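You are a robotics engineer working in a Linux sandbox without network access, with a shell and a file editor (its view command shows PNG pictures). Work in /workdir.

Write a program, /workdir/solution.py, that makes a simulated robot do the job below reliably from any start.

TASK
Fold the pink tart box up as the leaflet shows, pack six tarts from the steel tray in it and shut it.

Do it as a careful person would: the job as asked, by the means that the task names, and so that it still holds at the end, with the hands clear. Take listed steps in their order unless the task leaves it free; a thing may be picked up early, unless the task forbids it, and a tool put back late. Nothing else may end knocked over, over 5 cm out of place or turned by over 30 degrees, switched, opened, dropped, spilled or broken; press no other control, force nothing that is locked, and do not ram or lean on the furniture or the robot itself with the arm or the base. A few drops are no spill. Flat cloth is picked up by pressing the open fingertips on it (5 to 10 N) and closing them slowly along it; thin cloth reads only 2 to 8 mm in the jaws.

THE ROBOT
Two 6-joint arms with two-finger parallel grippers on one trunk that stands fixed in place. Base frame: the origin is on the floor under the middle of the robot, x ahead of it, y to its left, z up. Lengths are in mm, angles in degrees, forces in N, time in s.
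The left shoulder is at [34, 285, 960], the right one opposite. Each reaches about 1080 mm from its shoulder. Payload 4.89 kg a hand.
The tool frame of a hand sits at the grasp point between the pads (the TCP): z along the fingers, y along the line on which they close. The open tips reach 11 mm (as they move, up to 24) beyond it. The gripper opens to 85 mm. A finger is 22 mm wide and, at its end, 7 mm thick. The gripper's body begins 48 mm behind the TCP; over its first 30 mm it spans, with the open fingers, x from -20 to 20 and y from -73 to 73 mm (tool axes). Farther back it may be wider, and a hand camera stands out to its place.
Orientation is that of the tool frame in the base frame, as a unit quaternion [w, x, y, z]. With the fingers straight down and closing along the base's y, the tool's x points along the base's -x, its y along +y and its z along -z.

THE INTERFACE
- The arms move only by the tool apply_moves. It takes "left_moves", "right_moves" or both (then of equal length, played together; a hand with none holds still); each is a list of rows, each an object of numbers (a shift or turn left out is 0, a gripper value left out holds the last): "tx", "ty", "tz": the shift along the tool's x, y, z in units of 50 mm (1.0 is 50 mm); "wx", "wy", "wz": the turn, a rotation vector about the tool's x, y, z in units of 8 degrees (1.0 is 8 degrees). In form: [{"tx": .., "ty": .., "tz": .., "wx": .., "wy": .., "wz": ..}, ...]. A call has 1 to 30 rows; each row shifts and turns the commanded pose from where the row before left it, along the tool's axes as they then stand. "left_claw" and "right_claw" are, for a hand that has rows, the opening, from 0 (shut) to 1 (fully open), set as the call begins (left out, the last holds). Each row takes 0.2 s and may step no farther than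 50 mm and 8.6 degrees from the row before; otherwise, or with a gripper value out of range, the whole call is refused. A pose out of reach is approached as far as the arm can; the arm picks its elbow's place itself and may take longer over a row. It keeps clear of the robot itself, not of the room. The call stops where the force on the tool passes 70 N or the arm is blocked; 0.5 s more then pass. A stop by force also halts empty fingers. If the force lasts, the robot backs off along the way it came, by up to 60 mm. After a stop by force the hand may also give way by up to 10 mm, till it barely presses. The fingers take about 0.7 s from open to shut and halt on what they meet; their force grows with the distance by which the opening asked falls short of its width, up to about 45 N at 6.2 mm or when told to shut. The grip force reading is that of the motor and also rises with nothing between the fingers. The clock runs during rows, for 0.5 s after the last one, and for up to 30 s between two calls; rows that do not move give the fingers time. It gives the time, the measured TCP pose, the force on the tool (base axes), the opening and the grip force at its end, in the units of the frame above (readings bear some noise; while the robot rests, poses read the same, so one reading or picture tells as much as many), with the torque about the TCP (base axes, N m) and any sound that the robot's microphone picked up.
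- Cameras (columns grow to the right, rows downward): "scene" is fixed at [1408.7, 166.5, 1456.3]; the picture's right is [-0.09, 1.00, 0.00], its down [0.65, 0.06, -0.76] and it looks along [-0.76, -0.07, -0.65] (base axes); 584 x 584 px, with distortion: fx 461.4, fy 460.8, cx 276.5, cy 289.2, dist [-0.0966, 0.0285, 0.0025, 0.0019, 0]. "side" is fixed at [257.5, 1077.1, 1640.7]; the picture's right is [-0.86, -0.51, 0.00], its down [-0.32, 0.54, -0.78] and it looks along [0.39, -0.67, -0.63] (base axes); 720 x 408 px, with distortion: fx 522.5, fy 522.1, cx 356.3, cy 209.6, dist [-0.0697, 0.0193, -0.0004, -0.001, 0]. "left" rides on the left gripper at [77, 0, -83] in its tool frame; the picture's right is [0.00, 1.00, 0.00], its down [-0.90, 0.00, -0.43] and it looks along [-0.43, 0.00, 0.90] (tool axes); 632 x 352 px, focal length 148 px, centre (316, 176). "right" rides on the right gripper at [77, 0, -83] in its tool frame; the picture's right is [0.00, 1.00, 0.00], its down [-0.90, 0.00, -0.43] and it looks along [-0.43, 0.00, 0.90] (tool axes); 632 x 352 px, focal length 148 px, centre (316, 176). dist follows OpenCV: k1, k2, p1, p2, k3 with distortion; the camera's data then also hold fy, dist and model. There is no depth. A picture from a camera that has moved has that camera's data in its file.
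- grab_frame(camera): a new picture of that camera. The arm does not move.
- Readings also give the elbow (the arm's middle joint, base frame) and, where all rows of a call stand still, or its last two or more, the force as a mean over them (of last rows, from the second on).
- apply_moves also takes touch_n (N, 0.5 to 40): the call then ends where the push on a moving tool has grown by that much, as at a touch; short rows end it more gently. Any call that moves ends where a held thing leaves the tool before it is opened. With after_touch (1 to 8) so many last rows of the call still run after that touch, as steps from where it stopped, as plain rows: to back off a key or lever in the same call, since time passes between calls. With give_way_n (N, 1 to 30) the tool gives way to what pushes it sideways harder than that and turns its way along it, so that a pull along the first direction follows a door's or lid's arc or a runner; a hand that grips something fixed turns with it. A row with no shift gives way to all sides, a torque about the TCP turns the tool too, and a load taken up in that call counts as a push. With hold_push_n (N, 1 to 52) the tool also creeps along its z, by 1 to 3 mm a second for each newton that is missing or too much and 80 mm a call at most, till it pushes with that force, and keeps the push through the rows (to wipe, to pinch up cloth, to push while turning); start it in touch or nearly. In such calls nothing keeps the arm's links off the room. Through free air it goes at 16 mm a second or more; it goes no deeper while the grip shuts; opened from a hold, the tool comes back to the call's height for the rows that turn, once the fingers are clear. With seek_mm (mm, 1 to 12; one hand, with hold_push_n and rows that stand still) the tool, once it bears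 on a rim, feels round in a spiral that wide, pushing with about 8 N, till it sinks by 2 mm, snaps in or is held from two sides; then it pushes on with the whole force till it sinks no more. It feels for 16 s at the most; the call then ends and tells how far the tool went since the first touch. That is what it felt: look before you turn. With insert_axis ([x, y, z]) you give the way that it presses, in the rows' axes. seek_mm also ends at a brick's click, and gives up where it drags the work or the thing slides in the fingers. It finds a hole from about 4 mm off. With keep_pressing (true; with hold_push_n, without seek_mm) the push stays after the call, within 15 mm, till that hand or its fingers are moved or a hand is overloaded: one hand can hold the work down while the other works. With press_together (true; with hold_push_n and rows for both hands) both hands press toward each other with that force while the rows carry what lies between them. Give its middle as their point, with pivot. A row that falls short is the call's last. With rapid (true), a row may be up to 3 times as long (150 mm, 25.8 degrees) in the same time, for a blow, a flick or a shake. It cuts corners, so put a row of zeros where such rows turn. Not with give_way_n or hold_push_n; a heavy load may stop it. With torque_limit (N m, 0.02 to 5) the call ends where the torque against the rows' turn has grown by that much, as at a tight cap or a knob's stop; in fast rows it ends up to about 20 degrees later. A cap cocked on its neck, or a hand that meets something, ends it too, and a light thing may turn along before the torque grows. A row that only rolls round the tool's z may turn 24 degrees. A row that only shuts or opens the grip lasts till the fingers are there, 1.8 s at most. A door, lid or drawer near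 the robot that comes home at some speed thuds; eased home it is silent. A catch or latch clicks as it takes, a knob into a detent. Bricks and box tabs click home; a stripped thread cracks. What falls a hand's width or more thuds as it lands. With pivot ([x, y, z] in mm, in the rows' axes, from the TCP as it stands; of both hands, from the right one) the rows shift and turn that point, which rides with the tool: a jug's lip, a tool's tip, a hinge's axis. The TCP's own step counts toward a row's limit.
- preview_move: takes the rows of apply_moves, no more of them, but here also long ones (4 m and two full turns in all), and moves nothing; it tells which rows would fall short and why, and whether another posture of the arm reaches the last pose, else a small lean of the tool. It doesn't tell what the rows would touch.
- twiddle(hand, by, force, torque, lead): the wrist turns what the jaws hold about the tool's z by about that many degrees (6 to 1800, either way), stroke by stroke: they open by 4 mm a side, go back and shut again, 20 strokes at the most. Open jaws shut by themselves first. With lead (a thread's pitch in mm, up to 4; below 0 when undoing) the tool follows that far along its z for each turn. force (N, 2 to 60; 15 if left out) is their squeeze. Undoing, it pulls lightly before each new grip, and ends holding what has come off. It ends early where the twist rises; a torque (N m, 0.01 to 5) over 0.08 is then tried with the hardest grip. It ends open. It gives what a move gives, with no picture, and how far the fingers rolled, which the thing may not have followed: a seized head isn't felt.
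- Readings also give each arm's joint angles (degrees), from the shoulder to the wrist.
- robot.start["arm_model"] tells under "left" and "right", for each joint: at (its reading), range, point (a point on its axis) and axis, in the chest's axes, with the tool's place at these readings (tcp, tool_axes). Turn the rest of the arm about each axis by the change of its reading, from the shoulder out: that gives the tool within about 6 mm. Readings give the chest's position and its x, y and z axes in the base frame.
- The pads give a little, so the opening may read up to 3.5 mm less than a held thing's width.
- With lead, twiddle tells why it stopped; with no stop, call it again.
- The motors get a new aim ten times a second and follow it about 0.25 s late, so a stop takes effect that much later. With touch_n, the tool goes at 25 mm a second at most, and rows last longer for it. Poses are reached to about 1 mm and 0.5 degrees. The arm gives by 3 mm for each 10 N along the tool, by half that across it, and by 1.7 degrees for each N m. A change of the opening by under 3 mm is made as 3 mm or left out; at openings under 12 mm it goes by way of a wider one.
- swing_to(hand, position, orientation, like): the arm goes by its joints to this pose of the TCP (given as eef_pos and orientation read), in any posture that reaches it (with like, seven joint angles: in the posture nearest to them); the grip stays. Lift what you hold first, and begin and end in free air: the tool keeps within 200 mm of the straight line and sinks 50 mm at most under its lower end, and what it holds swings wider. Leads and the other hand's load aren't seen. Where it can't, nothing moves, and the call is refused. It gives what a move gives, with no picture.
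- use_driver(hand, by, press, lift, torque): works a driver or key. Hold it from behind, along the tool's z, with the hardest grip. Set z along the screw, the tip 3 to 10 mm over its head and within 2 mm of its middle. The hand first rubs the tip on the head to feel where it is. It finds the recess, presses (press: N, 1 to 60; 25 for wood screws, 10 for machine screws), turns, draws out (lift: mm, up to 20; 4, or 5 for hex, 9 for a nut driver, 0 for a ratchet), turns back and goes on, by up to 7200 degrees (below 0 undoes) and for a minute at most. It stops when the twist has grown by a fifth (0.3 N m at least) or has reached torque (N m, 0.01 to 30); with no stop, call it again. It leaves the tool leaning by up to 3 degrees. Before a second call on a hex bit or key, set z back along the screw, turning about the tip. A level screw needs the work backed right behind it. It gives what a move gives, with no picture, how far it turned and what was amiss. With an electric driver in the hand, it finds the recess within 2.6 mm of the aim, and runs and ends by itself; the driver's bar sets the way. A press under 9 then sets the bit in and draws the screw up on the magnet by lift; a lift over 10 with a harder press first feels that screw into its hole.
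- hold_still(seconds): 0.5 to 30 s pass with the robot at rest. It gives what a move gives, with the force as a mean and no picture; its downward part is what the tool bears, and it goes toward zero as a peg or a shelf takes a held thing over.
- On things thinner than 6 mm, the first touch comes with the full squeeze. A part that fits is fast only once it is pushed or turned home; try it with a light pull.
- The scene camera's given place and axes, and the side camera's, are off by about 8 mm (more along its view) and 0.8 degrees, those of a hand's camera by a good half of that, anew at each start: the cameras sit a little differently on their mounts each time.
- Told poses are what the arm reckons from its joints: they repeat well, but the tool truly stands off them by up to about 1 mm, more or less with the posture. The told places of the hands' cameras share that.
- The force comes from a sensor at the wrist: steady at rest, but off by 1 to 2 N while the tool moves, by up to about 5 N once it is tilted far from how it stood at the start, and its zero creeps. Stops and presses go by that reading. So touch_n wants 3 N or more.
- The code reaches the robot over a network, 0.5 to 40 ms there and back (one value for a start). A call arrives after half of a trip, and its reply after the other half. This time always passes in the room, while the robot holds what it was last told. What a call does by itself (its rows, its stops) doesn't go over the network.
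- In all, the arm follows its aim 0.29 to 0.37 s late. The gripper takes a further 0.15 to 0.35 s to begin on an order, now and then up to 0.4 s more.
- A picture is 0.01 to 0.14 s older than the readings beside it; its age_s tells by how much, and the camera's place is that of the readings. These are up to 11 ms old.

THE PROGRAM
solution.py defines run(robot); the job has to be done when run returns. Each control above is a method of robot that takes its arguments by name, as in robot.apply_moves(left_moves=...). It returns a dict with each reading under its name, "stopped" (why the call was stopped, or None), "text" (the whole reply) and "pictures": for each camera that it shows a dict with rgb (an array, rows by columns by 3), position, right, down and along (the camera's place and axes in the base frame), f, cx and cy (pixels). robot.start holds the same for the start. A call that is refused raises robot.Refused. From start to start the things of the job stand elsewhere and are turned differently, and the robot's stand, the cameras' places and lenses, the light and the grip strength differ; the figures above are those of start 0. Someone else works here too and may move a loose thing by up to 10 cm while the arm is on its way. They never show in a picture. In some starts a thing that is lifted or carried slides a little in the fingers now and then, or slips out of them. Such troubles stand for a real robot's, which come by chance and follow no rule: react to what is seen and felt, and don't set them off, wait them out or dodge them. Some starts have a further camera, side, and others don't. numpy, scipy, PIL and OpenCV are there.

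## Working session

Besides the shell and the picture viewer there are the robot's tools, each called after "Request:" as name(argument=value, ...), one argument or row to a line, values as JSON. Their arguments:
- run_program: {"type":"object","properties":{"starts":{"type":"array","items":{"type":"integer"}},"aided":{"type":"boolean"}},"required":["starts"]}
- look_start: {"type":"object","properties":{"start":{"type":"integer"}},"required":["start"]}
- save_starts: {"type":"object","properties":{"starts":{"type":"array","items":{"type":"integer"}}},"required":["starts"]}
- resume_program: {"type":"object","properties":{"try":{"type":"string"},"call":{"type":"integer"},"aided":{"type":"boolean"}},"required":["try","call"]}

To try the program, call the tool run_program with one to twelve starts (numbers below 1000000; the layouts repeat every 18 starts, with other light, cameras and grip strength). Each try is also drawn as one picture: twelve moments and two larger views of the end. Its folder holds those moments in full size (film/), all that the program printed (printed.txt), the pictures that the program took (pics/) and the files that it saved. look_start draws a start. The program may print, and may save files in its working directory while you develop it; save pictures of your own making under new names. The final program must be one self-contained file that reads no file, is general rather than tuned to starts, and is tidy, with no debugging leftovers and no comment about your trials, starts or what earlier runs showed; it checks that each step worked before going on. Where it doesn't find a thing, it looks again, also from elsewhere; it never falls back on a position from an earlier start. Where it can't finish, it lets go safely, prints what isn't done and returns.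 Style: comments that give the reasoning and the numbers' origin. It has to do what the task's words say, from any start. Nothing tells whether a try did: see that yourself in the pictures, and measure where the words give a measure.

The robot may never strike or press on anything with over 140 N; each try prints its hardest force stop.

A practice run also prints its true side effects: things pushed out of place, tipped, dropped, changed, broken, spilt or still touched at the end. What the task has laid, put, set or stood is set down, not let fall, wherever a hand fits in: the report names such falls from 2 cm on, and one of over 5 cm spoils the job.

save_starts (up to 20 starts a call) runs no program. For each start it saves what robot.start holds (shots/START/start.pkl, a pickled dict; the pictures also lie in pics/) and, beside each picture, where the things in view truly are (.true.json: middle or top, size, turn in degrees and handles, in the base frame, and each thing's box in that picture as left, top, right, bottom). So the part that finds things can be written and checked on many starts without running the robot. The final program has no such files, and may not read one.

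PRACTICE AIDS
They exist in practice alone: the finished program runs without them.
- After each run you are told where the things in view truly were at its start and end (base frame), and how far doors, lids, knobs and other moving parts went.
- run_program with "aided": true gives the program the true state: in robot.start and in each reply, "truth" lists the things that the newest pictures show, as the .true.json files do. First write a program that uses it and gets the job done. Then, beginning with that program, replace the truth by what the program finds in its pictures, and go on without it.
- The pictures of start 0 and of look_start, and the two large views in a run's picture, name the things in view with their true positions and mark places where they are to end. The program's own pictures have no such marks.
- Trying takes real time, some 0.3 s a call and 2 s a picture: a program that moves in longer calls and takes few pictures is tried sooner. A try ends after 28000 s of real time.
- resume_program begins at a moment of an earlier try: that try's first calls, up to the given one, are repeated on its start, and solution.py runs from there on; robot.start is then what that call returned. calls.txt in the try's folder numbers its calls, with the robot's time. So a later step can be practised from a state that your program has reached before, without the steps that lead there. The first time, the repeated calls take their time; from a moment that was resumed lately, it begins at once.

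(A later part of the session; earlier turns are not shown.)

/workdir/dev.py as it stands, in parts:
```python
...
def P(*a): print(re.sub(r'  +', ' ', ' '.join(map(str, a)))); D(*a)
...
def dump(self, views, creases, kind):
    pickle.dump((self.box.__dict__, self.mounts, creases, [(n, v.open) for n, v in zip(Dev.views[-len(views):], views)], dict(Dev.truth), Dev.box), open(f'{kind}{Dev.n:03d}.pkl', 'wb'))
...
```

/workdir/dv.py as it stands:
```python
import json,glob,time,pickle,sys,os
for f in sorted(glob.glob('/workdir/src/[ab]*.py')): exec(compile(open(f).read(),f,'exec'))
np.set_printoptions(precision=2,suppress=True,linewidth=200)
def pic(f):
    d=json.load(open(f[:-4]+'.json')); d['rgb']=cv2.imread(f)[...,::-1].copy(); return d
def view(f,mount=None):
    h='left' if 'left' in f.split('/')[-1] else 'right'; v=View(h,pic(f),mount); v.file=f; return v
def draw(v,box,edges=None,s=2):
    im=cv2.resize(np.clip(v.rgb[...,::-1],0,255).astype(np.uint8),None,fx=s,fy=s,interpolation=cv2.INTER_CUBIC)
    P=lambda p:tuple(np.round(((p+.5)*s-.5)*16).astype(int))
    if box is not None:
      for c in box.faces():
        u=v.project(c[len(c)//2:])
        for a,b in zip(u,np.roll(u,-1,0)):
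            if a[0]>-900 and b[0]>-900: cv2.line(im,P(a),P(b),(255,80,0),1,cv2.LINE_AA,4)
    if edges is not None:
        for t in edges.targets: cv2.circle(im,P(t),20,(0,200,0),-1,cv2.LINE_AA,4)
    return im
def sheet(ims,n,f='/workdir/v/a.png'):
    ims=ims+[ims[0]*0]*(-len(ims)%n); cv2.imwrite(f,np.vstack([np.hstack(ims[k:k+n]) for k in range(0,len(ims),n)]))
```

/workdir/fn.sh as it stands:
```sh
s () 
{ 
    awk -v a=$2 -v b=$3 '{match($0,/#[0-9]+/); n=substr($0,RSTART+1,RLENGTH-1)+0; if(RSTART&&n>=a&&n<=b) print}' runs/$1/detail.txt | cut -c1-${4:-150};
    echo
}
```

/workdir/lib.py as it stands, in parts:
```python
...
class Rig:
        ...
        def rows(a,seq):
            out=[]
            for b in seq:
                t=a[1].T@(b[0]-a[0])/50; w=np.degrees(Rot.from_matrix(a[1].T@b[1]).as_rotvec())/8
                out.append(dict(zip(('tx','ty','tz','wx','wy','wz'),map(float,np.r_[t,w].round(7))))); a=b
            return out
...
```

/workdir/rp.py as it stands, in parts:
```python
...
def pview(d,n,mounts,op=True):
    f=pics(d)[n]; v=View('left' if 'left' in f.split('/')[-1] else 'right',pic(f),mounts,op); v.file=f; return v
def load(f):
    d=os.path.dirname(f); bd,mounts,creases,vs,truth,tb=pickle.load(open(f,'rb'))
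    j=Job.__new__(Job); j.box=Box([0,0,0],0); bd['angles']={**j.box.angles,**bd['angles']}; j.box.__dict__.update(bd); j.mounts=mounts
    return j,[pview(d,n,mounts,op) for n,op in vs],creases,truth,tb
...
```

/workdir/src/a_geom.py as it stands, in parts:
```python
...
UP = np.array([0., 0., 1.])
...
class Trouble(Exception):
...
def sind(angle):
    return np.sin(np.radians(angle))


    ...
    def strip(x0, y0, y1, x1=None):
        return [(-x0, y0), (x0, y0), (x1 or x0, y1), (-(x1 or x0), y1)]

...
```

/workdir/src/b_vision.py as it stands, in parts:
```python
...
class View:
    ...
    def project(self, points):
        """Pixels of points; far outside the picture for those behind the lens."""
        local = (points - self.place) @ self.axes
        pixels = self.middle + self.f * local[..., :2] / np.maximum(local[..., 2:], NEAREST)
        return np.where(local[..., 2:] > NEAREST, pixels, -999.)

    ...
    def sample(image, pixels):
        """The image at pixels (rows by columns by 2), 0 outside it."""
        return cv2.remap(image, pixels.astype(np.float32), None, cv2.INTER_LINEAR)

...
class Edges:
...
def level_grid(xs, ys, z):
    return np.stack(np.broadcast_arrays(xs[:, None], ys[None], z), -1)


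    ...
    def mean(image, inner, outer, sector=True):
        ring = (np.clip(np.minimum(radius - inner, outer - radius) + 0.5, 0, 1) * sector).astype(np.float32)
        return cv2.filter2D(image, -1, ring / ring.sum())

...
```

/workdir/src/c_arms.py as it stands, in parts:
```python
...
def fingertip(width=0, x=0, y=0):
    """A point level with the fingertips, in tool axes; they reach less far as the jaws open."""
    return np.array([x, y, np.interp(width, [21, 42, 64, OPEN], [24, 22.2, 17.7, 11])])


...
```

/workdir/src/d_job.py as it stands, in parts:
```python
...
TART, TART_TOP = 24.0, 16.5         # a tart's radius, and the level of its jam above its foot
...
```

```bash
cd /workdir && . ./fn.sh && s 053_start12 200 236 && ls runs/053_start12/pics | sed -n 55,80p && cat kv.py
```

```text
 see#200 q0.79 1s err[-0.7 -0.7 -0.1] 0.4 bw=33/34? lid=2/10?
== pack1 #200 t=415.9 [693.3 59.3 739.9] 0.4
#201 418.4 survey_packed:1141 r[ -0 -50 111]F[-1 -1 -0]w85 
 see#202 q0.92 0s err[-0.6 -1.4 -0.1] 0.4
 tarts#202 span125 n0
#203 422.2 survey_tarts:715 r[ 129 -230 167]F[-1 -1 -1]w85 
 tarts#204 span300 n6 [-1.4 -0.3 6.4] [-0.4 0.7 6.4] [0.6 0.7 6.4] [-1.4 -1.3 6.4] [-0.4 -1.3 6.4] [-0.4 0.7 6.4]
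#205 425.6 carry:1115 r[ 187 -242 60]F[-0 -1 -0]w56 g0.1 
 tarts#206 span25 n1 [0.6 0.7 6.4]
#207 426.4 carry:1117 r[ 188 -242 34]F[-1 -1 -1]w56 g0.1 
#208 428.1 carry:1118 r[ 188 -242 8]F[-1 -1 -0]w56 g0.0 
#209 429.9 carry:1120 r[ 188 -242 9]F[-0 -1 0]w43 g1.7 
#211 431.9 carry:1121 r[ 188 -242 35]F[-0 -1 -1]w43 g2.0 
 tarts#212 span11 n1 [0.9 0.2 6.9]
#213 435.4 carry:1127 r[ 0 -25 67]F[-0 -1 -1]w43 g2.0 
 confirm#214 carry:1128 q0.88 d1.2
#215 437.1 carry:1132 r[57 34 36]F[-1 -1 -1]w43 g1.1 
 tarts#216 span11 n0
TROUBLE #216 the tart has slipped out of the fingers pack:1171 carry:1133
#217 439.2 let_go:745 l[-126 431 90]F[ 0 4 -0]w14 r[58 33 35]F[-0 -1 -1]w58 
#218 441.0 let_go:747 l[-126 431 180]F[ 1 3 -1]w14 r[ 58 33 125]F[-0 -1 -1]w58 
#219 444.4 survey:671 r[-115 -0 171]F[-3 -1 -3]w85 
#221 448.3 survey:672 r[ -0 -50 111]F[-1 -1 -1]w85 
 see#222 q0.88 0s err[-0.9 -0.6 -0.1] 0.3
#223 450.0 survey_packed:1141 r[ 0 -49 111]F[-1 -1 -0]w85 
 see#224 q0.92 0s err[-0.9 -1.7 -0.1] 0.2
 tarts#224 span125 n1 [1.1 1.3 6.4]
#225 453.5 carry:1115 r[58 33 58]F[-1 -1 -0]w56 g0.1 
 tarts#226 span25 n1 [0.1 0.3 6.4]
#227 454.3 carry:1117 r[57 33 33]F[-1 -1 -0]w56 g0.1 
#228 456.0 carry:1118 r[57 33 7]F[-1 -1 -0]w56 g0.1 
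#229 457.8 carry:1120 r[57 33 8]F[-1 -1 1]w44 g1.8 
#231 459.9 carry:1121 r[57 33 33]F[-1 -1 -1]w44 g1.7 
 tarts#232 span11 n0
TROUBLE #232 the tart has slipped out of the fingers pack:1171 carry:1122
#233 461.9 let_go:745 l[-127 431 180]F[ 1 4 -1]w28 r[57 33 33]F[-1 -1 -1]w58 
#234 463.8 let_go:747 l[-128 431 270]F[ 1 4 -1]w28 r[ 57 33 123]F[-1 -1 -1]w58 
#235 467.2 survey:671 r[-114 -0 173]F[-3 -1 -3]w85 

120_right.json
120_right.png
124_right.json
124_right.png
133_left.json
133_left.png
134_right.json
134_right.png
136_right.json
136_right.png
139_right.json
139_right.png
165_left.json
165_left.png
166_right.json
166_right.png
168_right.json
168_right.png
170_left.json
170_left.png
171_right.json
171_right.png
174_left.json
174_left.png
175_right.json
175_right.png
# kv.py RUNDIR calls...: picture | kind | blueness
import sys; A=sys.argv[1:]
exec(open('/workdir/rp.py').read().split("if __name__")[0])
d=glob.glob(f'runs/{A[0]}*')[0]; ims=[]
for n in map(int,A[1:]):
    v=pview(d,n,None); g=lambda a:cv2.cvtColor(np.clip(a,0,255).astype(np.uint8),cv2.COLOR_GRAY2BGR)
    ims+=[np.clip(v.rgb[...,::-1],0,255).astype(np.uint8),g(127+127*v.kind),cv2.applyColorMap(np.clip((v.blueness+.6)*400,0,255).astype(np.uint8),cv2.COLORMAP_JET)]
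sheet([i[:280,50:582] for i in ims],3)
```

```bash
cd /workdir && cat rp.py | head -40; ls runs/053_start12/pics/*.png | tail -30 | xargs -n1 basename | tr '\n' ' '; cat t14.py
```

```text
# rp.py RUNDIR [m|c] [calls...] [draw] [big]: replay Job.measure / confirm offline
from dv import *
for f in sorted(glob.glob('/workdir/src/[cd]*.py')): exec(compile(open(f).read(),f,'exec'))
def short(n): return ''.join(w[0] for w in n.split()) if n not in ('lid', 'flap') else n
def pics(d):
    calls=[int(l.split()[0]) for l in open(d+'/calls.txt') if 'grab_frame' in l]
    fs=[f for f in sorted(glob.glob(d+'/pics/*.png')) if not f.split('/')[-1].startswith('000')]
    return dict(zip(calls[::-1],fs[::-1]))
def pview(d,n,mounts,op=True):
    f=pics(d)[n]; v=View('left' if 'left' in f.split('/')[-1] else 'right',pic(f),mounts,op); v.file=f; return v
def load(f):
    d=os.path.dirname(f); bd,mounts,creases,vs,truth,tb=pickle.load(open(f,'rb'))
    j=Job.__new__(Job); j.box=Box([0,0,0],0); bd['angles']={**j.box.angles,**bd['angles']}; j.box.__dict__.update(bd); j.mounts=mounts
    return j,[pview(d,n,mounts,op) for n,op in vs],creases,truth,tb
if __name__=='__main__':
    ims=[]
    for d in sorted(glob.glob(f'runs/{sys.argv[1]}*')):
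      ns=[int(a) for a in sys.argv[2:] if a.isdigit()]; kinds='m' if 'm' in sys.argv else 'c' if 'c' in sys.argv else '[mc]'
      for f in sorted(glob.glob(f'{d}/{kinds}[0-9]*.pkl'),key=lambda f:f[-7:]):
        n=int(f[-7:-4])
        if ns and n not in ns: continue
        j,vs,creases,truth,tb=load(f); q=[]; F=j.fit; prior=j.box
        j.fit=lambda *a:(q.append(F(*a)),q[-1])[1]
        if f[-8]=='m': j.measure(vs,creases)
        else: j.fit(j.box,vs)
        b=q[-1][0]
        print(d[5:],f[-8:-4],f'q{q[-1][1]:.2f} d{b.distance(prior):.1f}',(b.origin[:2]-tb['centre'][:2]).round(1) if tb else '',round(b.yaw-tb['yaw'],1) if tb else '',*[f"{short(k)}={b.angles[k]:.0f}/{truth.get(k,999):.0f}" for k in creases])
        ims+=[draw(v,b,Edges(v,b,1.5),3)[:800,400:1500] if 'big' in sys.argv else draw(v,b,Edges(v,b,1.5))[:600,200:1064] for v in vs]
    if 'draw' in sys.argv: sheet(ims,min(2,len(ims)))
220_left.png 223_right.png 235_right.png 237_right.png 239_right.png 242_right.png 244_right.png 250_right.png 252_right.png 254_right.png 259_right.png 261_right.png 263_right.png 265_right.png 271_right.png 275_right.png 278_right.png 280_right.png 282_right.png 288_right.png 292_right.png 294_right.png 296_right.png 299_right.png 305_right.png 309_right.png 311_right.png 313_right.png 315_right.png 322_right.png # false / missed tarts over all survey pictures of runs, for a given light limit
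import sys; A=sys.argv[1:]
exec(open('/workdir/rp.py').read().split("if __name__")[0])
src=open('src/b_vision.py').read(); src=src[src.index('def find_tarts'):]
F={}
for lim in (45,25,15): exec(src.replace('15) > 45',f'15) > {lim}').replace('def find_tarts','def ft')); F[lim]=ft
for d in sorted(glob.glob(f'runs/{A[0]}*')):
    j=load(sorted(glob.glob(d+'/m*.pkl'))[-1])[0]; out=''
    for l in open(d+'/detail.txt'):
        m=re.match(r' ?tarts#(\d+) span(300|125)',l)
        if m and int(m[1]):
            v=pview(d,int(m[1]),j.mounts); c=np.r_[v.place[:2]+(77,0),760.5] if m[2]=='300' else j.box.to_base([0,0,19.5])
            n=[len(f(v,c,int(m[2]))) for f in F.values()]
            if len(set(n))>1: out+=f' {m[1]}:{n}'
    print(d,out)
```

```bash
cd /workdir && python3 kv.py 053_start12 212 216 232 && ls -la v
```

```text
total 4912
drwxr-xr-x  2 agent agent    4096 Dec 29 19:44 .
drwxr-xr-x 10 agent agent    4096 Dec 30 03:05 ..
-rw-r--r--  1 agent agent 1188585 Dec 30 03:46 a.png
-rw-r--r--  1 agent agent 2327365 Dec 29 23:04 b.png
-rw-r--r--  1 agent agent 1499134 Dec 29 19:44 leaflet.png
```

View /workdir/v/a.png

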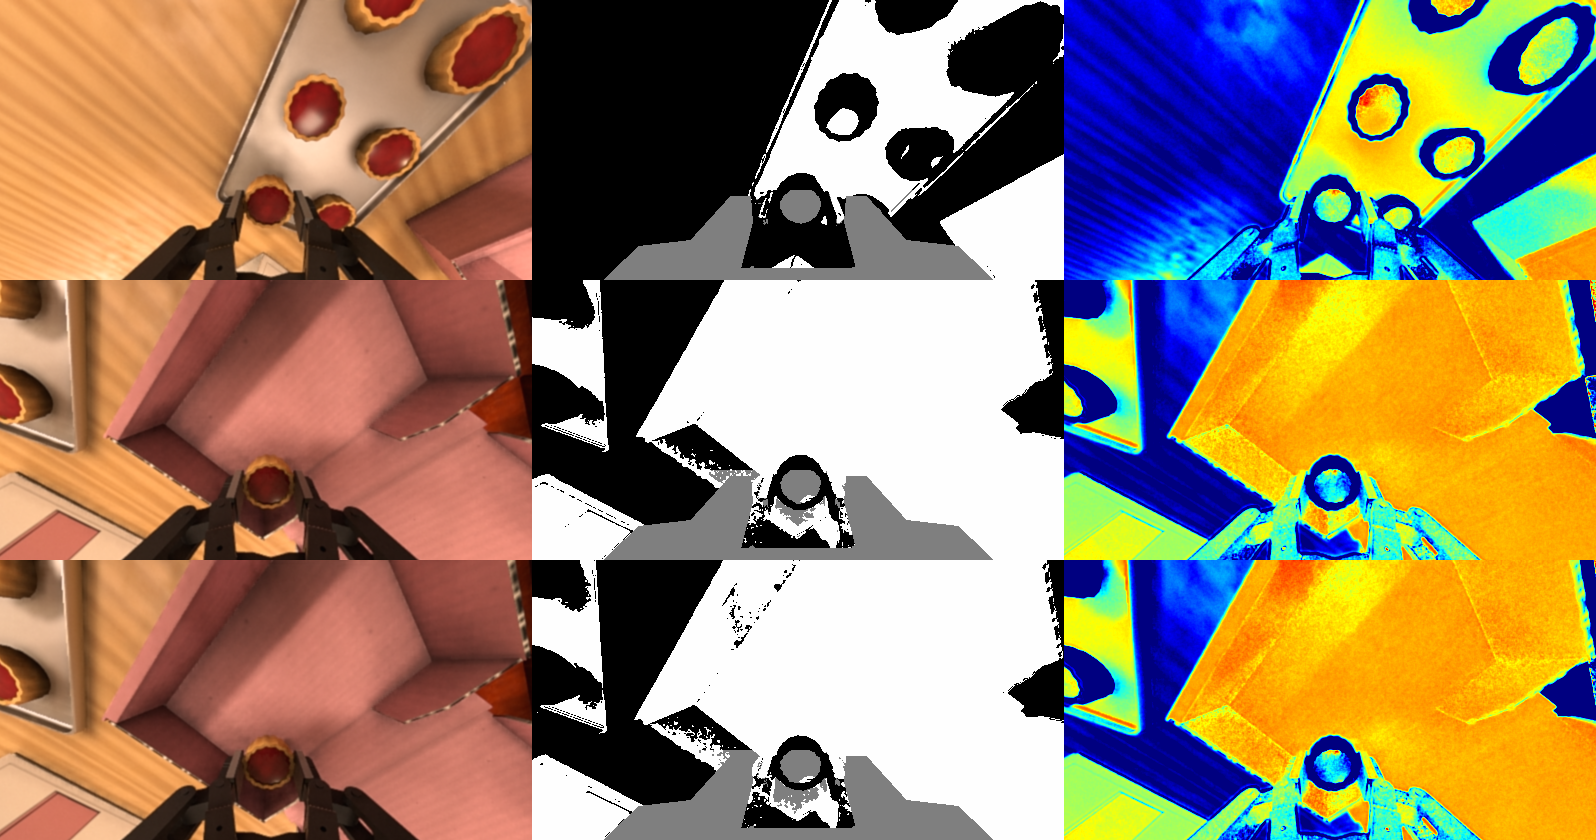

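```bash
cd /workdir && cat dv.py && cat runs/053_start12/pics/244_right.json | head -c 600; ls runs/053_start12/pics | tail -5; grep -c tarts runs/05*/detail.txt
```

```text
import json,glob,time,pickle,sys,os
for f in sorted(glob.glob('/workdir/src/[ab]*.py')): exec(compile(open(f).read(),f,'exec'))
np.set_printoptions(precision=2,suppress=True,linewidth=200)
def pic(f):
    d=json.load(open(f[:-4]+'.json')); d['rgb']=cv2.imread(f)[...,::-1].copy(); return d
def view(f,mount=None):
    h='left' if 'left' in f.split('/')[-1] else 'right'; v=View(h,pic(f),mount); v.file=f; return v
def draw(v,box,edges=None,s=2):
    im=cv2.resize(np.clip(v.rgb[...,::-1],0,255).astype(np.uint8),None,fx=s,fy=s,interpolation=cv2.INTER_CUBIC)
    P=lambda p:tuple(np.round(((p+.5)*s-.5)*16).astype(int))
    if box is not None:
      for c in box.faces():
        u=v.project(c[len(c)//2:])
        for a,b in zip(u,np.roll(u,-1,0)):
            if a[0]>-900 and b[0]>-900: cv2.line(im,P(a),P(b),(255,80,0),1,cv2.LINE_AA,4)
    if edges is not None:
        for t in edges.targets: cv2.circle(im,P(t),20,(0,200,0),-1,cv2.LINE_AA,4)
    return im
def sheet(ims,n,f='/workdir/v/a.png'):
    ims=ims+[ims[0]*0]*(-len(ims)%n); cv2.imwrite(f,np.vstack([np.hstack(ims[k:k+n]) for k in range(0,len(ims),n)]))
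{"position": [828.3, -236.7, 906.8], "right": [-0.7137, 0.7003, -0.0033], "down": [0.6309, 0.645, 0.4312], "along": [0.3041, 0.3057, -0.9022], "f": 147.9, "cx": 316.0, "cy": 176.0, "age_s": 0.044}313_right.png
315_right.json
315_right.png
322_right.json
322_right.png
runs/050_start0/detail.txt:51
runs/050_start1/detail.txt:46
runs/050_start13/detail.txt:44
runs/050_start15/detail.txt:42
runs/050_start2/detail.txt:48
runs/050_start3/detail.txt:21
runs/052_start10/detail.txt:47
runs/052_start14/detail.txt:47
runs/052_start3/detail.txt:52
runs/052_start6/detail.txt:51
runs/052_start7/detail.txt:51
runs/052_start8/detail.txt:45
runs/053_start11/detail.txt:49
runs/053_start12/detail.txt:23
runs/053_start16/detail.txt:49
runs/053_start17/detail.txt:55
runs/053_start9/detail.txt:47
```

```bash
cd /workdir && cat > t15.py <<'EOF'
# features of tarts (held / in box / on tray) over runs
import sys; A=sys.argv[1:]
exec(open('/workdir/rp.py').read().split("if __name__")[0])
C=np.array([[0,1,0],[-.9022,0,-.4312],[-.4312,0,.9022]]).T
data=[]
for d in sorted(glob.glob('runs/05[0-9]_*')):
    if not os.path.exists(d+'/detail.txt') or '051' in d: continue
    j=load(sorted(glob.glob(d+'/m*.pkl'))[-1])[0]
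    for l in open(d+'/detail.txt'):
        m=re.match(r' ?tarts#(\d+) span(\d+) n(\d)',l)
        if m and int(m[1]):
            v=pview(d,int(m[1]),j.mounts); ax=v.told[1]@C.T; tcp=v.told[0]-ax@[77,0,-83]
            lean=np.degrees(np.arccos(-ax[2,2])); span=int(m[2])
            if span<=12: c=tcp+ax@fingertip(42)+(TART_TOP-6-11*sind(lean))*UP
            elif span==25: c=np.r_[(tcp+ax@fingertip(42))[:2],760.5]
            elif span==125: c=np.r_[(tcp+ax@[0,0,0])[:2]+(0,50),759.5]
            else: c=np.r_[tcp[:2],760.5]
            data.append((d,int(m[1]),span,int(m[3]),c,v.file,j.mounts,l.strip()))
pickle.dump(data,open('tartdata.pkl','wb')); print(len(data))
EOF
python3 t15.py && cat > t16.py <<'EOF'
from dv import *
data=pickle.load(open('tartdata.pkl','rb'))
x,y=np.mgrid[-40:41,-40:41]; r=np.hypot(x,y); rows=[]; ims=[]
for d,n,span,k,c,f,mounts,l in data:
    if span>12: continue
    v=view(f,mounts); px=v.project(level_grid(c[0]+np.arange(-40.,41),c[1]+np.arange(-40.,41),c[2]))
    R,B,L=(v.sample(i,px) for i in (v.redness,v.blueness,v.light)); J=np.minimum(R+B,.3)
    rim=max(J[(r>19.5)&(r<24)&(w>.8*r)].mean() for w in (x,-x,y,-y))
    rows.append((d[5:],n,k,L[r<15].mean(),R[r<15].mean(),B[r<13].mean(),B[(r>19.5)&(r<23)].mean(),J[r<15].mean()-rim,R[(r>19.5)&(r<23)].mean()))
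    ims.append(np.clip(v.rgb[165:245,276:356,::-1]*1.6,0,255).astype(np.uint8))
a=np.array([x[3:] for x in rows]); print(len(rows)); print(np.percentile(a,[0,1,5,50,95,99,100],axis=0))
bad=[i for i,x in enumerate(rows) if x[2]==0 or x[5]<-.3 or x[7]<.2]
for i in bad: print(rows[i][:3],a[i])
sheet([cv2.resize(ims[i],None,fx=2,fy=2) for i in bad],8)
EOF
python3 t16.py
```

```text
612
194
[[  0.     0.    -0.41  -0.81  -0.15   0.  ]
 [  0.     0.    -0.39  -0.79  -0.06   0.  ]
 [  0.     0.    -0.32  -0.75   0.     0.  ]
 [ 86.35   1.09  -0.21  -0.68   0.5    0.4 ]
 [115.45   1.26   0.     0.     0.59   0.51]
 [125.57   1.34   0.     0.     0.61   0.56]
 [134.56   1.35   0.     0.     0.61   0.57]]
('050_start0', 246, 0) [39.32  0.99 -0.41 -0.78  0.47  0.48]
('050_start0', 271, 1) [56.96  1.02 -0.32 -0.68  0.49  0.43]
('050_start0', 337, 1) [48.06  1.09 -0.34 -0.72  0.53  0.42]
('050_start0', 351, 1) [0. 0. 0. 0. 0. 0.]
('050_start0', 368, 1) [0. 0. 0. 0. 0. 0.]
('050_start13', 257, 1) [0. 0. 0. 0. 0. 0.]
('050_start13', 323, 1) [57.34  0.91 -0.32 -0.72  0.51  0.42]
('050_start2', 250, 1) [0. 0. 0. 0. 0. 0.]
('050_start2', 328, 1) [77.91  1.07 -0.3  -0.75  0.57  0.43]
('050_start3', 205, 0) [122.44   0.61  -0.36  -0.35  -0.06   0.49]
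('050_start3', 246, 0) [122.5    0.6   -0.35  -0.36  -0.06   0.49]
('052_start10', 263, 1) [0. 0. 0. 0. 0. 0.]
('052_start14', 294, 1) [0. 0. 0. 0. 0. 0.]
('052_start14', 298, 1) [0. 0. 0. 0. 0. 0.]
('052_start3', 249, 1) [0. 0. 0. 0. 0. 0.]
('052_start3', 291, 0) [134.56   0.65  -0.32  -0.21  -0.15   0.39]
('052_start6', 221, 1) [0. 0. 0. 0. 0. 0.]
('052_start6', 246, 1) [0. 0. 0. 0. 0. 0.]
('052_start7', 230, 1) [0. 0. 0. 0. 0. 0.]
('052_start7', 252, 1) [0. 0. 0. 0. 0. 0.]
('052_start8', 198, 1) [0. 0. 0. 0. 0. 0.]
('052_start8', 259, 1) [0. 0. 0. 0. 0. 0.]
('053_start11', 314, 1) [0. 0. 0. 0. 0. 0.]
('053_start11', 335, 1) [0. 0. 0. 0. 0. 0.]
('053_start12', 216, 0) [83.4   1.19 -0.38 -0.76  0.47  0.55]
('053_start12', 232, 0) [81.36  1.21 -0.39 -0.79  0.49  0.56]
('053_start12', 248, 0) [76.33  1.2  -0.41 -0.81  0.49  0.56]
('053_start12', 264, 0) [83.51  1.23 -0.38 -0.8   0.47  0.57]
('053_start12', 280, 0) [85.37  1.21 -0.38 -0.79  0.48  0.55]
('053_start16', 285, 1) [0. 0. 0. 0. 0. 0.]
('053_start17', 239, 1) [0. 0. 0. 0. 0. 0.]
('053_start9', 240, 1) [0. 0. 0. 0. 0. 0.]
('053_start9', 257, 1) [0. 0. 0. 0. 0. 0.]
('053_start9', 303, 1) [0. 0. 0. 0. 0. 0.]
('053_start9', 325, 1) [0. 0. 0. 0. 0. 0.]/workdir/t15.py:13: RuntimeWarning: invalid value encountered in arccos
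  lean=np.degrees(np.arccos(-ax[2,2])); span=int(m[2])
```

```bash
cd /workdir && sed -i 's/np.arccos(-ax\[2,2\])/np.arccos(min(1,-ax[2,2]))/' t15.py && python3 t15.py && cat > t17.py <<'EOF'
# all candidates under loose limits, with their features; cluster to see true vs false
from dv import *
from multiprocessing import Pool
data=pickle.load(open('tartdata.pkl','rb'))
def cands(view, middle, span):
    steps = np.arange(-span - 25., span + 26)
    grid = level_grid(middle[0] + steps, middle[1] + steps, middle[2])
    pixels = view.project(grid)
    x, y = np.mgrid[-25:26, -25:26]
    radius = np.hypot(x, y)
    def mean(image, inner, outer, sector=True):
        ring = (np.clip(np.minimum(radius - inner, outer - radius) + 0.5, 0, 1) * sector).astype(np.float32)
        return cv2.filter2D(image, -1, ring / ring.sum())
    redness, blueness, light = (view.sample(image, pixels) for image in (view.redness, view.blueness, view.light))
    jam = np.minimum(redness + blueness, 0.3)
    rim = np.max([mean(jam, 19.5, 24, way > 0.8 * radius) for way in (x, -x, y, -y)], 0)
    F=[mean(jam,-1,15)-rim, mean(redness,-1,15), mean(light,-1,15), mean(blueness,19.5,23), mean(blueness,-1,13), mean(jam, 13, 18) - mean(jam, 19, 23), mean(redness,19.5,23), mean(light,19.5,23)]
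    score=((F[0]>.04)&(F[1]>.3)&(F[2]>10))*F[5]; out=[]
    while score.max()>.06:
        k=score.argmax(); p=grid.reshape(-1,3)[k]; score[np.linalg.norm(grid-p,axis=2)<40]=0
        if np.linalg.norm(p-middle)<=span:
            i,j=np.unravel_index(k,score.shape); out.append((p,[f[i,j] for f in F],pixels[i,j]))
    return out
def one(x):
    d,n,span,k,c,f,mounts,l=x; v=view(f,mounts); out=[]
    for p,F,u in cands(v,c,span):
        w=int(np.clip(v.f*36/np.linalg.norm(p-v.place)*1.2,12,90)); im=cv2.getRectSubPix(np.clip(v.rgb[...,::-1],0,255).astype(np.uint8),(2*w,2*w),(float(u[0]),float(u[1])))
        out.append((d[5:],n,span,p,F,cv2.resize(im,(64,64))))
    return out
cv2.setNumThreads(1)
with Pool(4) as P: R=sum(P.map(one,data,8),[])
pickle.dump(R,open('cands.pkl','wb')); print(len(R))
EOF
nproc; time python3 t17.py
```

```text
612
2
2321
real	0m49.638s
user	1m25.937s
sys	0m10.223s
```

```bash
cd /workdir && cat > t18.py <<'EOF'
from dv import *
R=pickle.load(open('cands.pkl','rb')); F=np.array([r[4] for r in R])
old=(F[:,0]>.12)&(F[:,1]>.4)&(F[:,2]>22)&(F[:,3]<-.22)&(F[:,4]>-.36)&(F[:,5]>.1)
print(old.sum(),len(old)); print('jam-rim red light rimblue blue score rimred rimlight'); print(np.percentile(F[old],[0,.5,2,10,50,90,98,99.5,100],axis=0))
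loose=~old&(F[:,0]>.08)&(F[:,1]>.35)&(F[:,3]<-.15)&(F[:,5]>.08)
idx=np.flatnonzero(loose); print(len(idx)); idx=idx[np.argsort(-F[idx,0])]
ims=[]
for k,i in enumerate(idx[:120]):
    im=cv2.resize(R[i][5],(100,100)); cv2.putText(im,str(k),(2,12),0,.45,(255,255,255),1); ims.append(im)
    if k<45: print(k,R[i][:3],F[i])
sheet(ims,15)
EOF
python3 t18.py
```

```text
1394 2321
jam-rim red light rimblue blue score rimred rimlight
[[  0.12   0.4   23.8   -0.77  -0.34   0.1    0.17  46.91]
 [  0.24   0.43  58.74  -0.73  -0.3    0.29   0.18  80.21]
 [  0.29   0.47  75.31  -0.71  -0.28   0.3    0.21  99.48]
 [  0.35   0.64  97.35  -0.65  -0.21   0.36   0.26 128.75]
 [  0.4    1.11 137.25  -0.51  -0.14   0.41   0.34 185.26]
 [  0.5    1.3  170.31  -0.39  -0.09   0.53   0.41 216.01]
 [  0.58   1.37 191.74  -0.34  -0.07   0.58   0.45 231.55]
 [  0.6    1.39 212.4   -0.32  -0.06   0.61   0.49 238.91]
 [  0.64   1.45 228.67  -0.25  -0.05   0.62   0.53 243.06]]
215
0 ('053_start12', 248, 11) [  0.47   1.2   76.2   -0.81  -0.41   0.49   0.57 102.55]
1 ('053_start12', 232, 11) [  0.47   1.21  81.22  -0.79  -0.39   0.48   0.56 108.22]
2 ('053_start12', 280, 11) [  0.47   1.21  85.25  -0.78  -0.38   0.49   0.55 116.71]
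3 ('053_start12', 216, 11) [  0.46   1.19  83.28  -0.76  -0.38   0.46   0.55 118.26]
4 ('050_start0', 246, 11) [ 0.46  0.99 39.25 -0.77 -0.41  0.54  0.49 58.14]
5 ('053_start12', 264, 11) [  0.45   1.23  83.37  -0.79  -0.38   0.48   0.57 113.42]
6 ('052_start6', 2, 300) [  0.35   0.39 200.21  -0.37  -0.09   0.38   0.2  217.74]
7 ('053_start17', 270, 300) [  0.34   0.38 182.18  -0.32  -0.05   0.36   0.21 198.98]
8 ('053_start17', 292, 300) [  0.33   0.39 184.78  -0.32  -0.05   0.33   0.22 198.7 ]
9 ('052_start10', 251, 300) [  0.3    0.39 210.27  -0.35  -0.11   0.32   0.26 225.89]
10 ('053_start9', 96, 300) [  0.27   0.4  193.86  -0.34  -0.18   0.28   0.21 213.57]
11 ('053_start9', 227, 300) [  0.27   0.4  197.71  -0.33  -0.18   0.29   0.21 223.67]
12 ('053_start9', 2, 300) [  0.27   0.39 191.4   -0.34  -0.18   0.29   0.21 213.67]
13 ('053_start11', 239, 300) [  0.24   1.01 201.22  -1.62  -1.31   0.2    1.04 199.1 ]
14 ('053_start9', 249, 300) [  0.23   0.37 183.76  -0.34  -0.18   0.25   0.22 194.38]
15 ('052_start3', 301, 300) [  0.22   1.05 149.67  -1.59  -1.34   0.2    1.05 151.84]
16 ('052_start8', 251, 300) [  0.21   1.01 160.14  -1.52  -1.28   0.19   1.01 160.38]
17 ('050_start0', 322, 300) [  0.21   1.01 146.85  -1.66  -1.34   0.22   1.04 146.29]
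18 ('050_start2', 335, 300) [  0.21   1.08 165.61  -1.74  -1.39   0.25   1.11 155.96]
19 ('052_start8', 293, 300) [  0.2    1.01 160.11  -1.51  -1.28   0.17   1.02 161.67]
20 ('053_start9', 291, 300) [  0.2    1.   146.88  -1.6   -1.35   0.19   1.01 149.56]
21 ('052_start8', 293, 300) [  0.2    1.06 145.37  -1.66  -1.35   0.2    1.11 136.45]
22 ('052_start3', 322, 300) [  0.2    1.04 158.72  -1.56  -1.32   0.2    1.05 160.45]
23 ('050_start2', 313, 300) [  0.2    1.08 166.04  -1.7   -1.43   0.23   1.1  157.99]
24 ('050_start0', 360, 300) [  0.2    1.01 141.05  -1.67  -1.36   0.23   1.04 140.59]
25 ('053_start11', 323, 300) [  0.2    1.01 186.81  -1.44  -1.24   0.18   1.01 189.09]
26 ('050_start0', 360, 300) [  0.2    1.03 146.65  -1.67  -1.39   0.18   1.06 145.1 ]
27 ('052_start8', 272, 300) [  0.19   1.06 148.92  -1.64  -1.32   0.21   1.1  139.41]
28 ('050_start0', 278, 300) [  0.19   1.02 168.08  -1.59  -1.37   0.18   1.04 166.83]
29 ('050_start0', 278, 300) [  0.18   0.99 163.57  -1.61  -1.28   0.22   1.03 162.54]
30 ('050_start2', 313, 300) [  0.18   1.04 171.36  -1.6   -1.39   0.2    1.05 172.56]
31 ('050_start0', 300, 300) [  0.17   1.01 141.92  -1.66  -1.36   0.22   1.04 141.21]
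32 ('052_start8', 311, 125) [  0.17   0.39 126.73  -0.5   -0.08   0.18   0.4  153.02]
33 ('050_start0', 256, 300) [  0.17   1.03 159.85  -1.62  -1.38   0.18   1.05 158.4 ]
34 ('050_start0', 162, 300) [  0.16   1.02 158.96  -1.61  -1.35   0.17   1.05 157.86]
35 ('052_start3', 322, 300) [  0.16   1.05 192.18  -1.64  -1.42   0.2    1.07 191.04]
36 ('052_start7', 199, 300) [  0.16   1.03 208.28  -1.53  -1.36   0.21   1.04 208.12]
37 ('050_start0', 2, 300) [  0.16   1.02 160.51  -1.59  -1.38   0.18   1.05 159.25]
38 ('050_start0', 17, 300) [  0.16   1.03 157.68  -1.61  -1.37   0.17   1.05 157.2 ]
39 ('053_start17', 314, 300) [  0.15   0.95 187.9   -1.31  -1.13   0.14   0.93 177.29]
40 ('050_start0', 17, 300) [  0.15   0.98 153.55  -1.5   -1.3    0.14   0.99 154.43]
41 ('052_start3', 262, 300) [  0.15   1.05 195.37  -1.63  -1.42   0.19   1.07 194.16]
42 ('052_start3', 322, 300) [  0.15   1.02 189.41  -1.66  -1.3    0.24   1.05 188.17]
43 ('052_start7', 222, 300) [  0.15   1.02 217.99  -1.51  -1.32   0.2    1.04 217.61]
44 ('052_start3', 322, 300) [  0.15   1.08 183.73  -1.51  -1.17   0.23   1.07 194.76]
```

View /workdir/v/a.png

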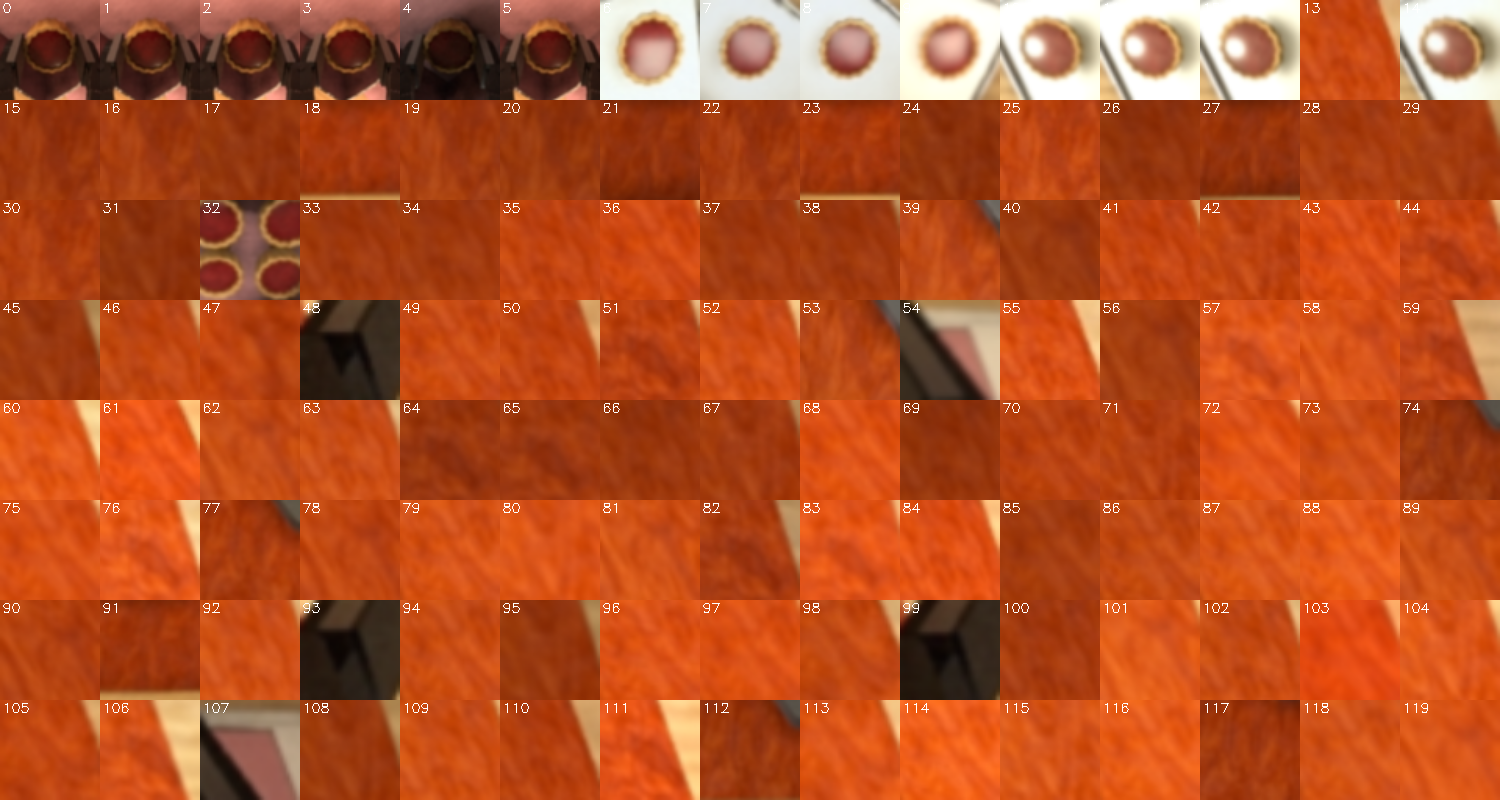

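```bash
cd /workdir && sed -i 's/(F\[1\]>.3)/(F[1]>.12)/' t17.py && python3 t17.py && cat > t18.py <<'EOF'
from dv import *
R=pickle.load(open('cands.pkl','rb')); F=np.array([r[4] for r in R])
sel=(F[:,0]>.07)&(F[:,4]>-.8)&(F[:,3]<-.1)&((F[:,0]<.3)|(F[:,1]<.43))
idx=np.flatnonzero(sel); print(len(idx)); idx=idx[np.argsort(-F[idx,0])]
ims=[];print('jam-rim red light rimblue blue score rimred rimlight')
for k,i in enumerate(idx[:105]):
    im=cv2.resize(R[i][5],(100,100)); cv2.putText(im,str(k),(2,12),0,.45,(0,255,0),1); ims.append(im)
    if 18<k<75: print(k,*R[i][:3],F[i][:6])
sheet(ims,15)
EOF
python3 t18.py
```

```text
2410
105
jam-rim red light rimblue blue score rimred rimlight
19 052_start10 208 300 [  0.29   0.49 193.97  -0.37  -0.12   0.33]
20 053_start12 204 300 [  0.29   0.96 156.18  -0.47  -0.26   0.33]
21 053_start17 248 300 [  0.29   0.47 173.61  -0.31  -0.13   0.3 ]
22 053_start16 256 300 [  0.29   0.48 168.13  -0.35  -0.12   0.3 ]
23 053_start16 75 300 [  0.28   0.5  152.64  -0.34  -0.13   0.3 ]
24 053_start16 277 300 [  0.28   0.51 161.36  -0.37  -0.13   0.29]
25 050_start0 278 300 [  0.28   0.61 142.26  -0.34  -0.18   0.31]
26 050_start1 220 300 [  0.28   0.47 166.56  -0.33  -0.15   0.29]
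27 050_start1 242 300 [  0.28   0.47 188.97  -0.32  -0.15   0.29]
28 053_start17 134 300 [  0.27   0.41 183.87  -0.31  -0.12   0.3 ]
29 050_start1 2 300 [  0.27   0.46 182.78  -0.32  -0.15   0.29]
30 050_start1 108 300 [  0.27   0.44 185.98  -0.32  -0.14   0.28]
31 053_start16 235 300 [  0.27   0.49 160.92  -0.35  -0.13   0.29]
32 053_start9 96 300 [  0.27   0.4  193.86  -0.34  -0.18   0.28]
33 053_start17 2 300 [  0.27   0.42 177.32  -0.32  -0.12   0.3 ]
34 053_start17 227 300 [  0.27   0.44 177.95  -0.31  -0.13   0.29]
35 053_start9 227 300 [  0.27   0.4  197.71  -0.33  -0.18   0.29]
36 053_start9 2 300 [  0.27   0.39 191.4   -0.34  -0.18   0.29]
37 053_start9 206 300 [  0.26   0.41 184.18  -0.34  -0.19   0.28]
38 053_start16 183 300 [  0.26   0.49 152.88  -0.36  -0.13   0.29]
39 052_start10 304 300 [  0.24   1.26 125.36  -0.5   -0.18   0.36]
40 053_start9 249 300 [  0.23   0.37 183.76  -0.34  -0.18   0.25]
41 050_start15 292 300 [  0.22   1.25 129.76  -0.49  -0.16   0.39]
42 050_start15 292 300 [  0.2    1.25 129.28  -0.51  -0.17   0.41]
43 052_start10 251 300 [  0.19   1.22 125.31  -0.48  -0.21   0.33]
44 052_start8 311 125 [  0.17   0.39 126.73  -0.5   -0.08   0.18]
45 053_start11 150 300 [ 0.15  0.48 22.14 -0.38 -0.36  0.13]
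46 050_start1 220 300 [ 0.15  0.44 98.71 -0.25 -0.25  0.1 ]
47 050_start1 242 300 [  0.15   0.43 116.62  -0.24  -0.24   0.09]
48 050_start1 108 300 [  0.15   0.45 119.09  -0.28  -0.27   0.11]
49 053_start11 281 300 [ 0.14  0.5  23.8  -0.36 -0.32  0.12]
50 050_start1 2 300 [  0.12   0.46 116.09  -0.26  -0.24   0.1 ]
51 050_start2 291 300 [ 0.12  0.34 54.14 -0.6  -0.42  0.11]
52 053_start11 20 300 [ 0.12  0.5  23.94 -0.38 -0.38  0.13]
53 053_start11 239 300 [ 0.12  0.54 22.57 -0.36 -0.31  0.13]
54 053_start16 277 300 [  0.11   0.5  149.93  -0.25  -0.13   0.15]
55 052_start3 283 300 [ 0.1   0.38 55.21 -0.5  -0.37  0.08]
56 053_start11 260 300 [ 0.1   0.53 21.79 -0.39 -0.38  0.14]
57 053_start11 2 300 [ 0.1   0.32 24.97 -0.43 -0.3   0.08]
58 050_start0 90 300 [ 0.1   0.5  85.25 -0.35 -0.14  0.15]
59 052_start3 301 300 [ 0.09  0.42 49.45 -0.52 -0.38  0.09]
60 052_start10 251 300 [  0.09   0.48 198.91  -0.26  -0.17   0.14]
61 053_start12 137 300 [  0.09   0.51 117.18  -0.36  -0.4    0.07]
62 053_start17 213 300 [  0.09   0.26 193.79  -0.21  -0.13   0.09]
63 053_start17 2 300 [  0.09   0.29 184.87  -0.22  -0.13   0.09]
64 052_start14 263 125 [  0.09   0.38 163.11  -0.38  -0.07   0.19]
65 050_start1 320 300 [ 0.09  0.35 59.02 -0.62 -0.38  0.07]
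66 053_start9 268 125 [  0.09   0.38 139.48  -0.41  -0.09   0.15]
67 050_start13 330 300 [ 0.09  1.11 87.79 -0.46 -0.21  0.34]
68 053_start17 134 300 [  0.09   0.31 188.32  -0.21  -0.13   0.09]
69 052_start14 261 125 [  0.09   0.38 163.53  -0.39  -0.07   0.19]
70 053_start17 201 300 [  0.09   0.23 197.93  -0.2   -0.13   0.07]
71 052_start3 301 300 [ 0.09  0.66 60.3  -0.75 -0.52  0.12]
72 053_start9 249 300 [ 0.09  0.27 56.22 -0.52 -0.37  0.1 ]
73 053_start17 248 300 [  0.09   0.24 192.35  -0.2   -0.14   0.07]
74 052_start3 241 300 [ 0.09  0.35 68.67 -0.54 -0.38  0.09]
```

View /workdir/v/a.png

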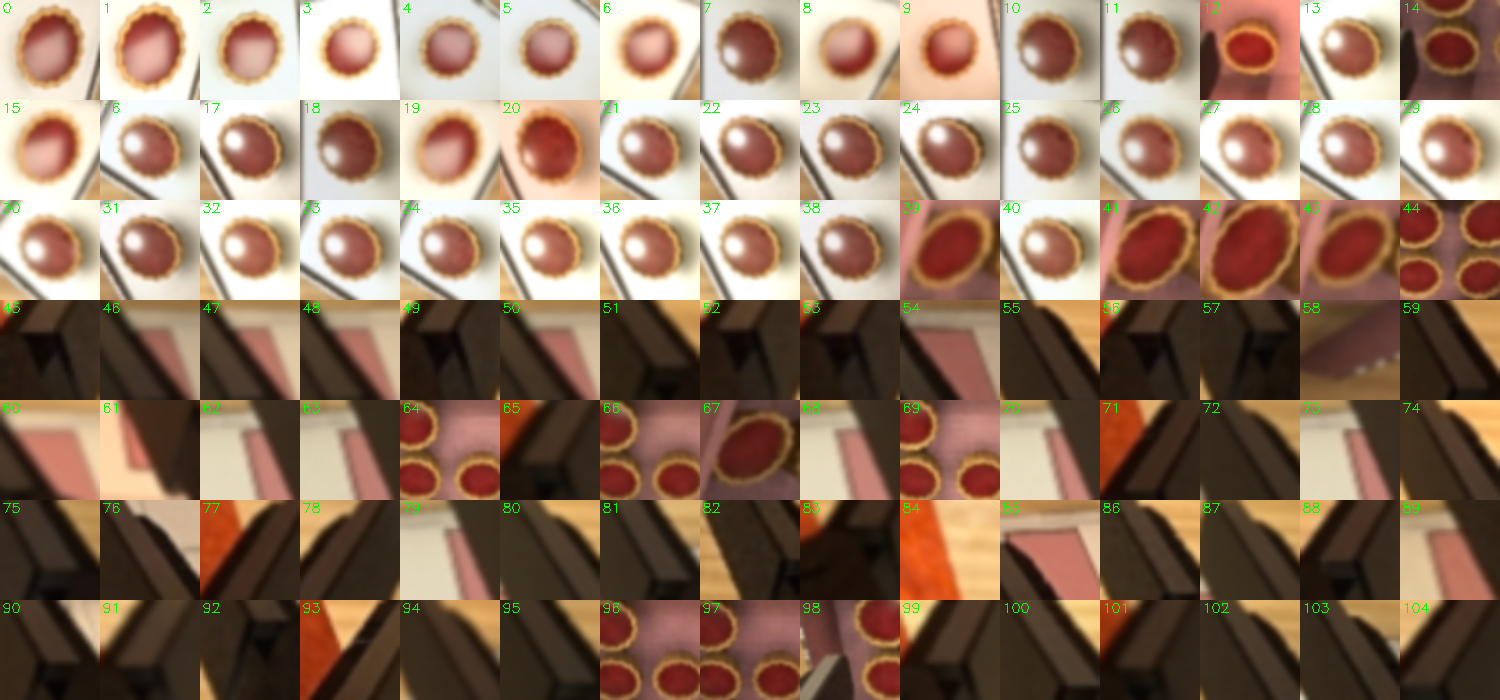

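```bash
cd /workdir && python3 - <<'EOF'
import pickle,numpy as np
np.set_printoptions(precision=2,suppress=True,linewidth=200)
R=pickle.load(open('cands.pkl','rb')); F=np.array([r[4] for r in R]); S=np.array([r[2] for r in R])
new=(F[:,0]>.15)&(F[:,1]>.28)&(F[:,4]>-.7)&(F[:,5]>.2)
for s in sorted(set(S)):
    m=new&(S==s); print(s,m.sum()); print(np.percentile(F[m],[0,2,100],axis=0))
EOF
. ./fn.sh; s 053_start17 200 232 130
```

```text
11 191
[[  0.35   0.67  39.25  -0.81  -0.41   0.4    0.31  58.14]
 [  0.4    0.77  54.87  -0.77  -0.38   0.45   0.32  79.01]
 [  0.64   1.35 125.27  -0.59  -0.12   0.62   0.57 163.31]]
25 101
[[  0.33   0.89  79.59  -0.67  -0.28   0.42   0.27 118.2 ]
 [  0.36   0.95 107.12  -0.66  -0.28   0.42   0.28 147.95]
 [  0.54   1.41 174.11  -0.48  -0.07   0.54   0.53 224.79]]
125 494
[[  0.3    0.95  78.43  -0.63  -0.22   0.34   0.27 115.94]
 [  0.33   1.01  97.59  -0.59  -0.2    0.36   0.29 136.89]
 [  0.47   1.45 166.47  -0.42  -0.07   0.47   0.51 227.14]]
300 618
[[  0.19   0.37  87.77  -0.72  -0.26   0.25   0.17 107.27]
 [  0.27   0.43 113.45  -0.57  -0.23   0.29   0.19 153.16]
 [  0.48   1.35 228.67  -0.31  -0.05   0.5    0.45 243.06]]
#200 428.7 survey_tarts:715 r[ 78 -258 165]F[-1 1 0]w85 
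 tarts#201 span300 n6 [-0.9 -0.3 5.8] [ 1.1 -0.3 5.8] [-0.9 -0.3 5.8] [-0.9 0.7 5.8] [0.1 0.7 5.8] [-0.9 -0.3 5.8]
#202 432.0 carry:1115 r[ 127 -218 60]F[-0 0 0]w56 g0.3 
 tarts#203 span25 n0
TROUBLE #203 the tart is no longer there pack:1171 carry:1116
#204 434.2 let_go:745 l[-129 377 91]F[-2 1 1]w14 r[ 127 -218 60]F[-0 0 0]w70 
#205 436.1 let_go:747 l[-129 377 180]F[-3 2 0]w14 r[ 127 -218 150]F[-1 0 0]w70 
#206 439.6 survey:671 r[-115 -0 170]F[ 1 0 -2]w85 
#208 443.6 survey:672 r[ -1 -49 111]F[-1 0 0]w85 
 see#209 q0.88 0s err[-1.6 -0.5 -0.7] -0.4
#210 445.4 survey_packed:1141 r[ 1 -50 111]F[-0 1 0]w85 
 see#211 q0.93 0s err[-1.5 -0.5 -0.7] -0.4
 tarts#211 span125 n0
#212 449.3 survey_tarts:715 r[ 77 -258 165]F[-1 0 0]w85 
 tarts#213 span300 n6 [-0.9 -0.3 5.8] [ 0.1 -0.3 5.8] [-0.9 0.7 5.8] [1.1 0.7 5.8] [0.1 0.7 5.8] [-0.9 -0.3 5.8]
#214 452.7 carry:1115 r[ 98 -224 60]F[-1 0 1]w56 g0.1 
 tarts#215 span25 n1 [0.1 1.7 5.8]
#216 453.7 carry:1117 r[ 96 -223 34]F[-0 0 1]w56 g0.1 
#217 455.7 carry:1118 r[ 97 -223 13]F[-0 -0 2]w56 g0.1 STOP 1 the force on 
TROUBLE #217 the fingers have met something beside the tart pack:1171 carry:1119
#218 458.2 let_go:745 l[-128 377 180]F[-2 1 0]w28 r[ 96 -223 14]F[-0 1 0]w70 
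#219 460.2 let_go:747 l[-128 377 270]F[-2 1 -0]w28 r[ 96 -223 102]F[-0 0 0]w70 
#220 463.5 survey:671 r[-115 0 170]F[ 1 0 -2]w85 bw=34 
#222 467.4 survey:672 r[ 0 -50 110]F[-1 0 0]w85 
 see#223 q0.91 0s err[-1.5 -0.5 -0.7] -0.3
#224 469.2 survey_packed:1141 r[ -0 -50 110]F[-1 0 0]w85 
 see#225 q0.92 0s err[-1.6 -0.8 -0.7] -0.4
 tarts#225 span125 n0
#226 473.1 survey_tarts:715 r[ 77 -258 168]F[-1 0 0]w85 
 tarts#227 span300 n6 [-0.9 -0.3 5.8] [ 0.1 -0.3 5.8] [-0.9 0.7 5.8] [1.1 0.7 5.8] [0.1 0.7 5.8] [-0.9 -0.3 5.8]
#228 476.6 carry:1115 r[ 97 -223 60]F[-1 0 0]w56 g0.1 
 tarts#229 span25 n1 [0.1 0.7 5.8]
#230 477.6 carry:1117 r[ 97 -224 34]F[-0 0 0]w56 g0.0 
#231 479.3 carry:1118 r[ 96 -224 9]F[-1 0 1]w56 g0.1 
#232 481.2 carry:1120 r[ 96 -224 9]F[-1 0 2]w43 g1.7 
```

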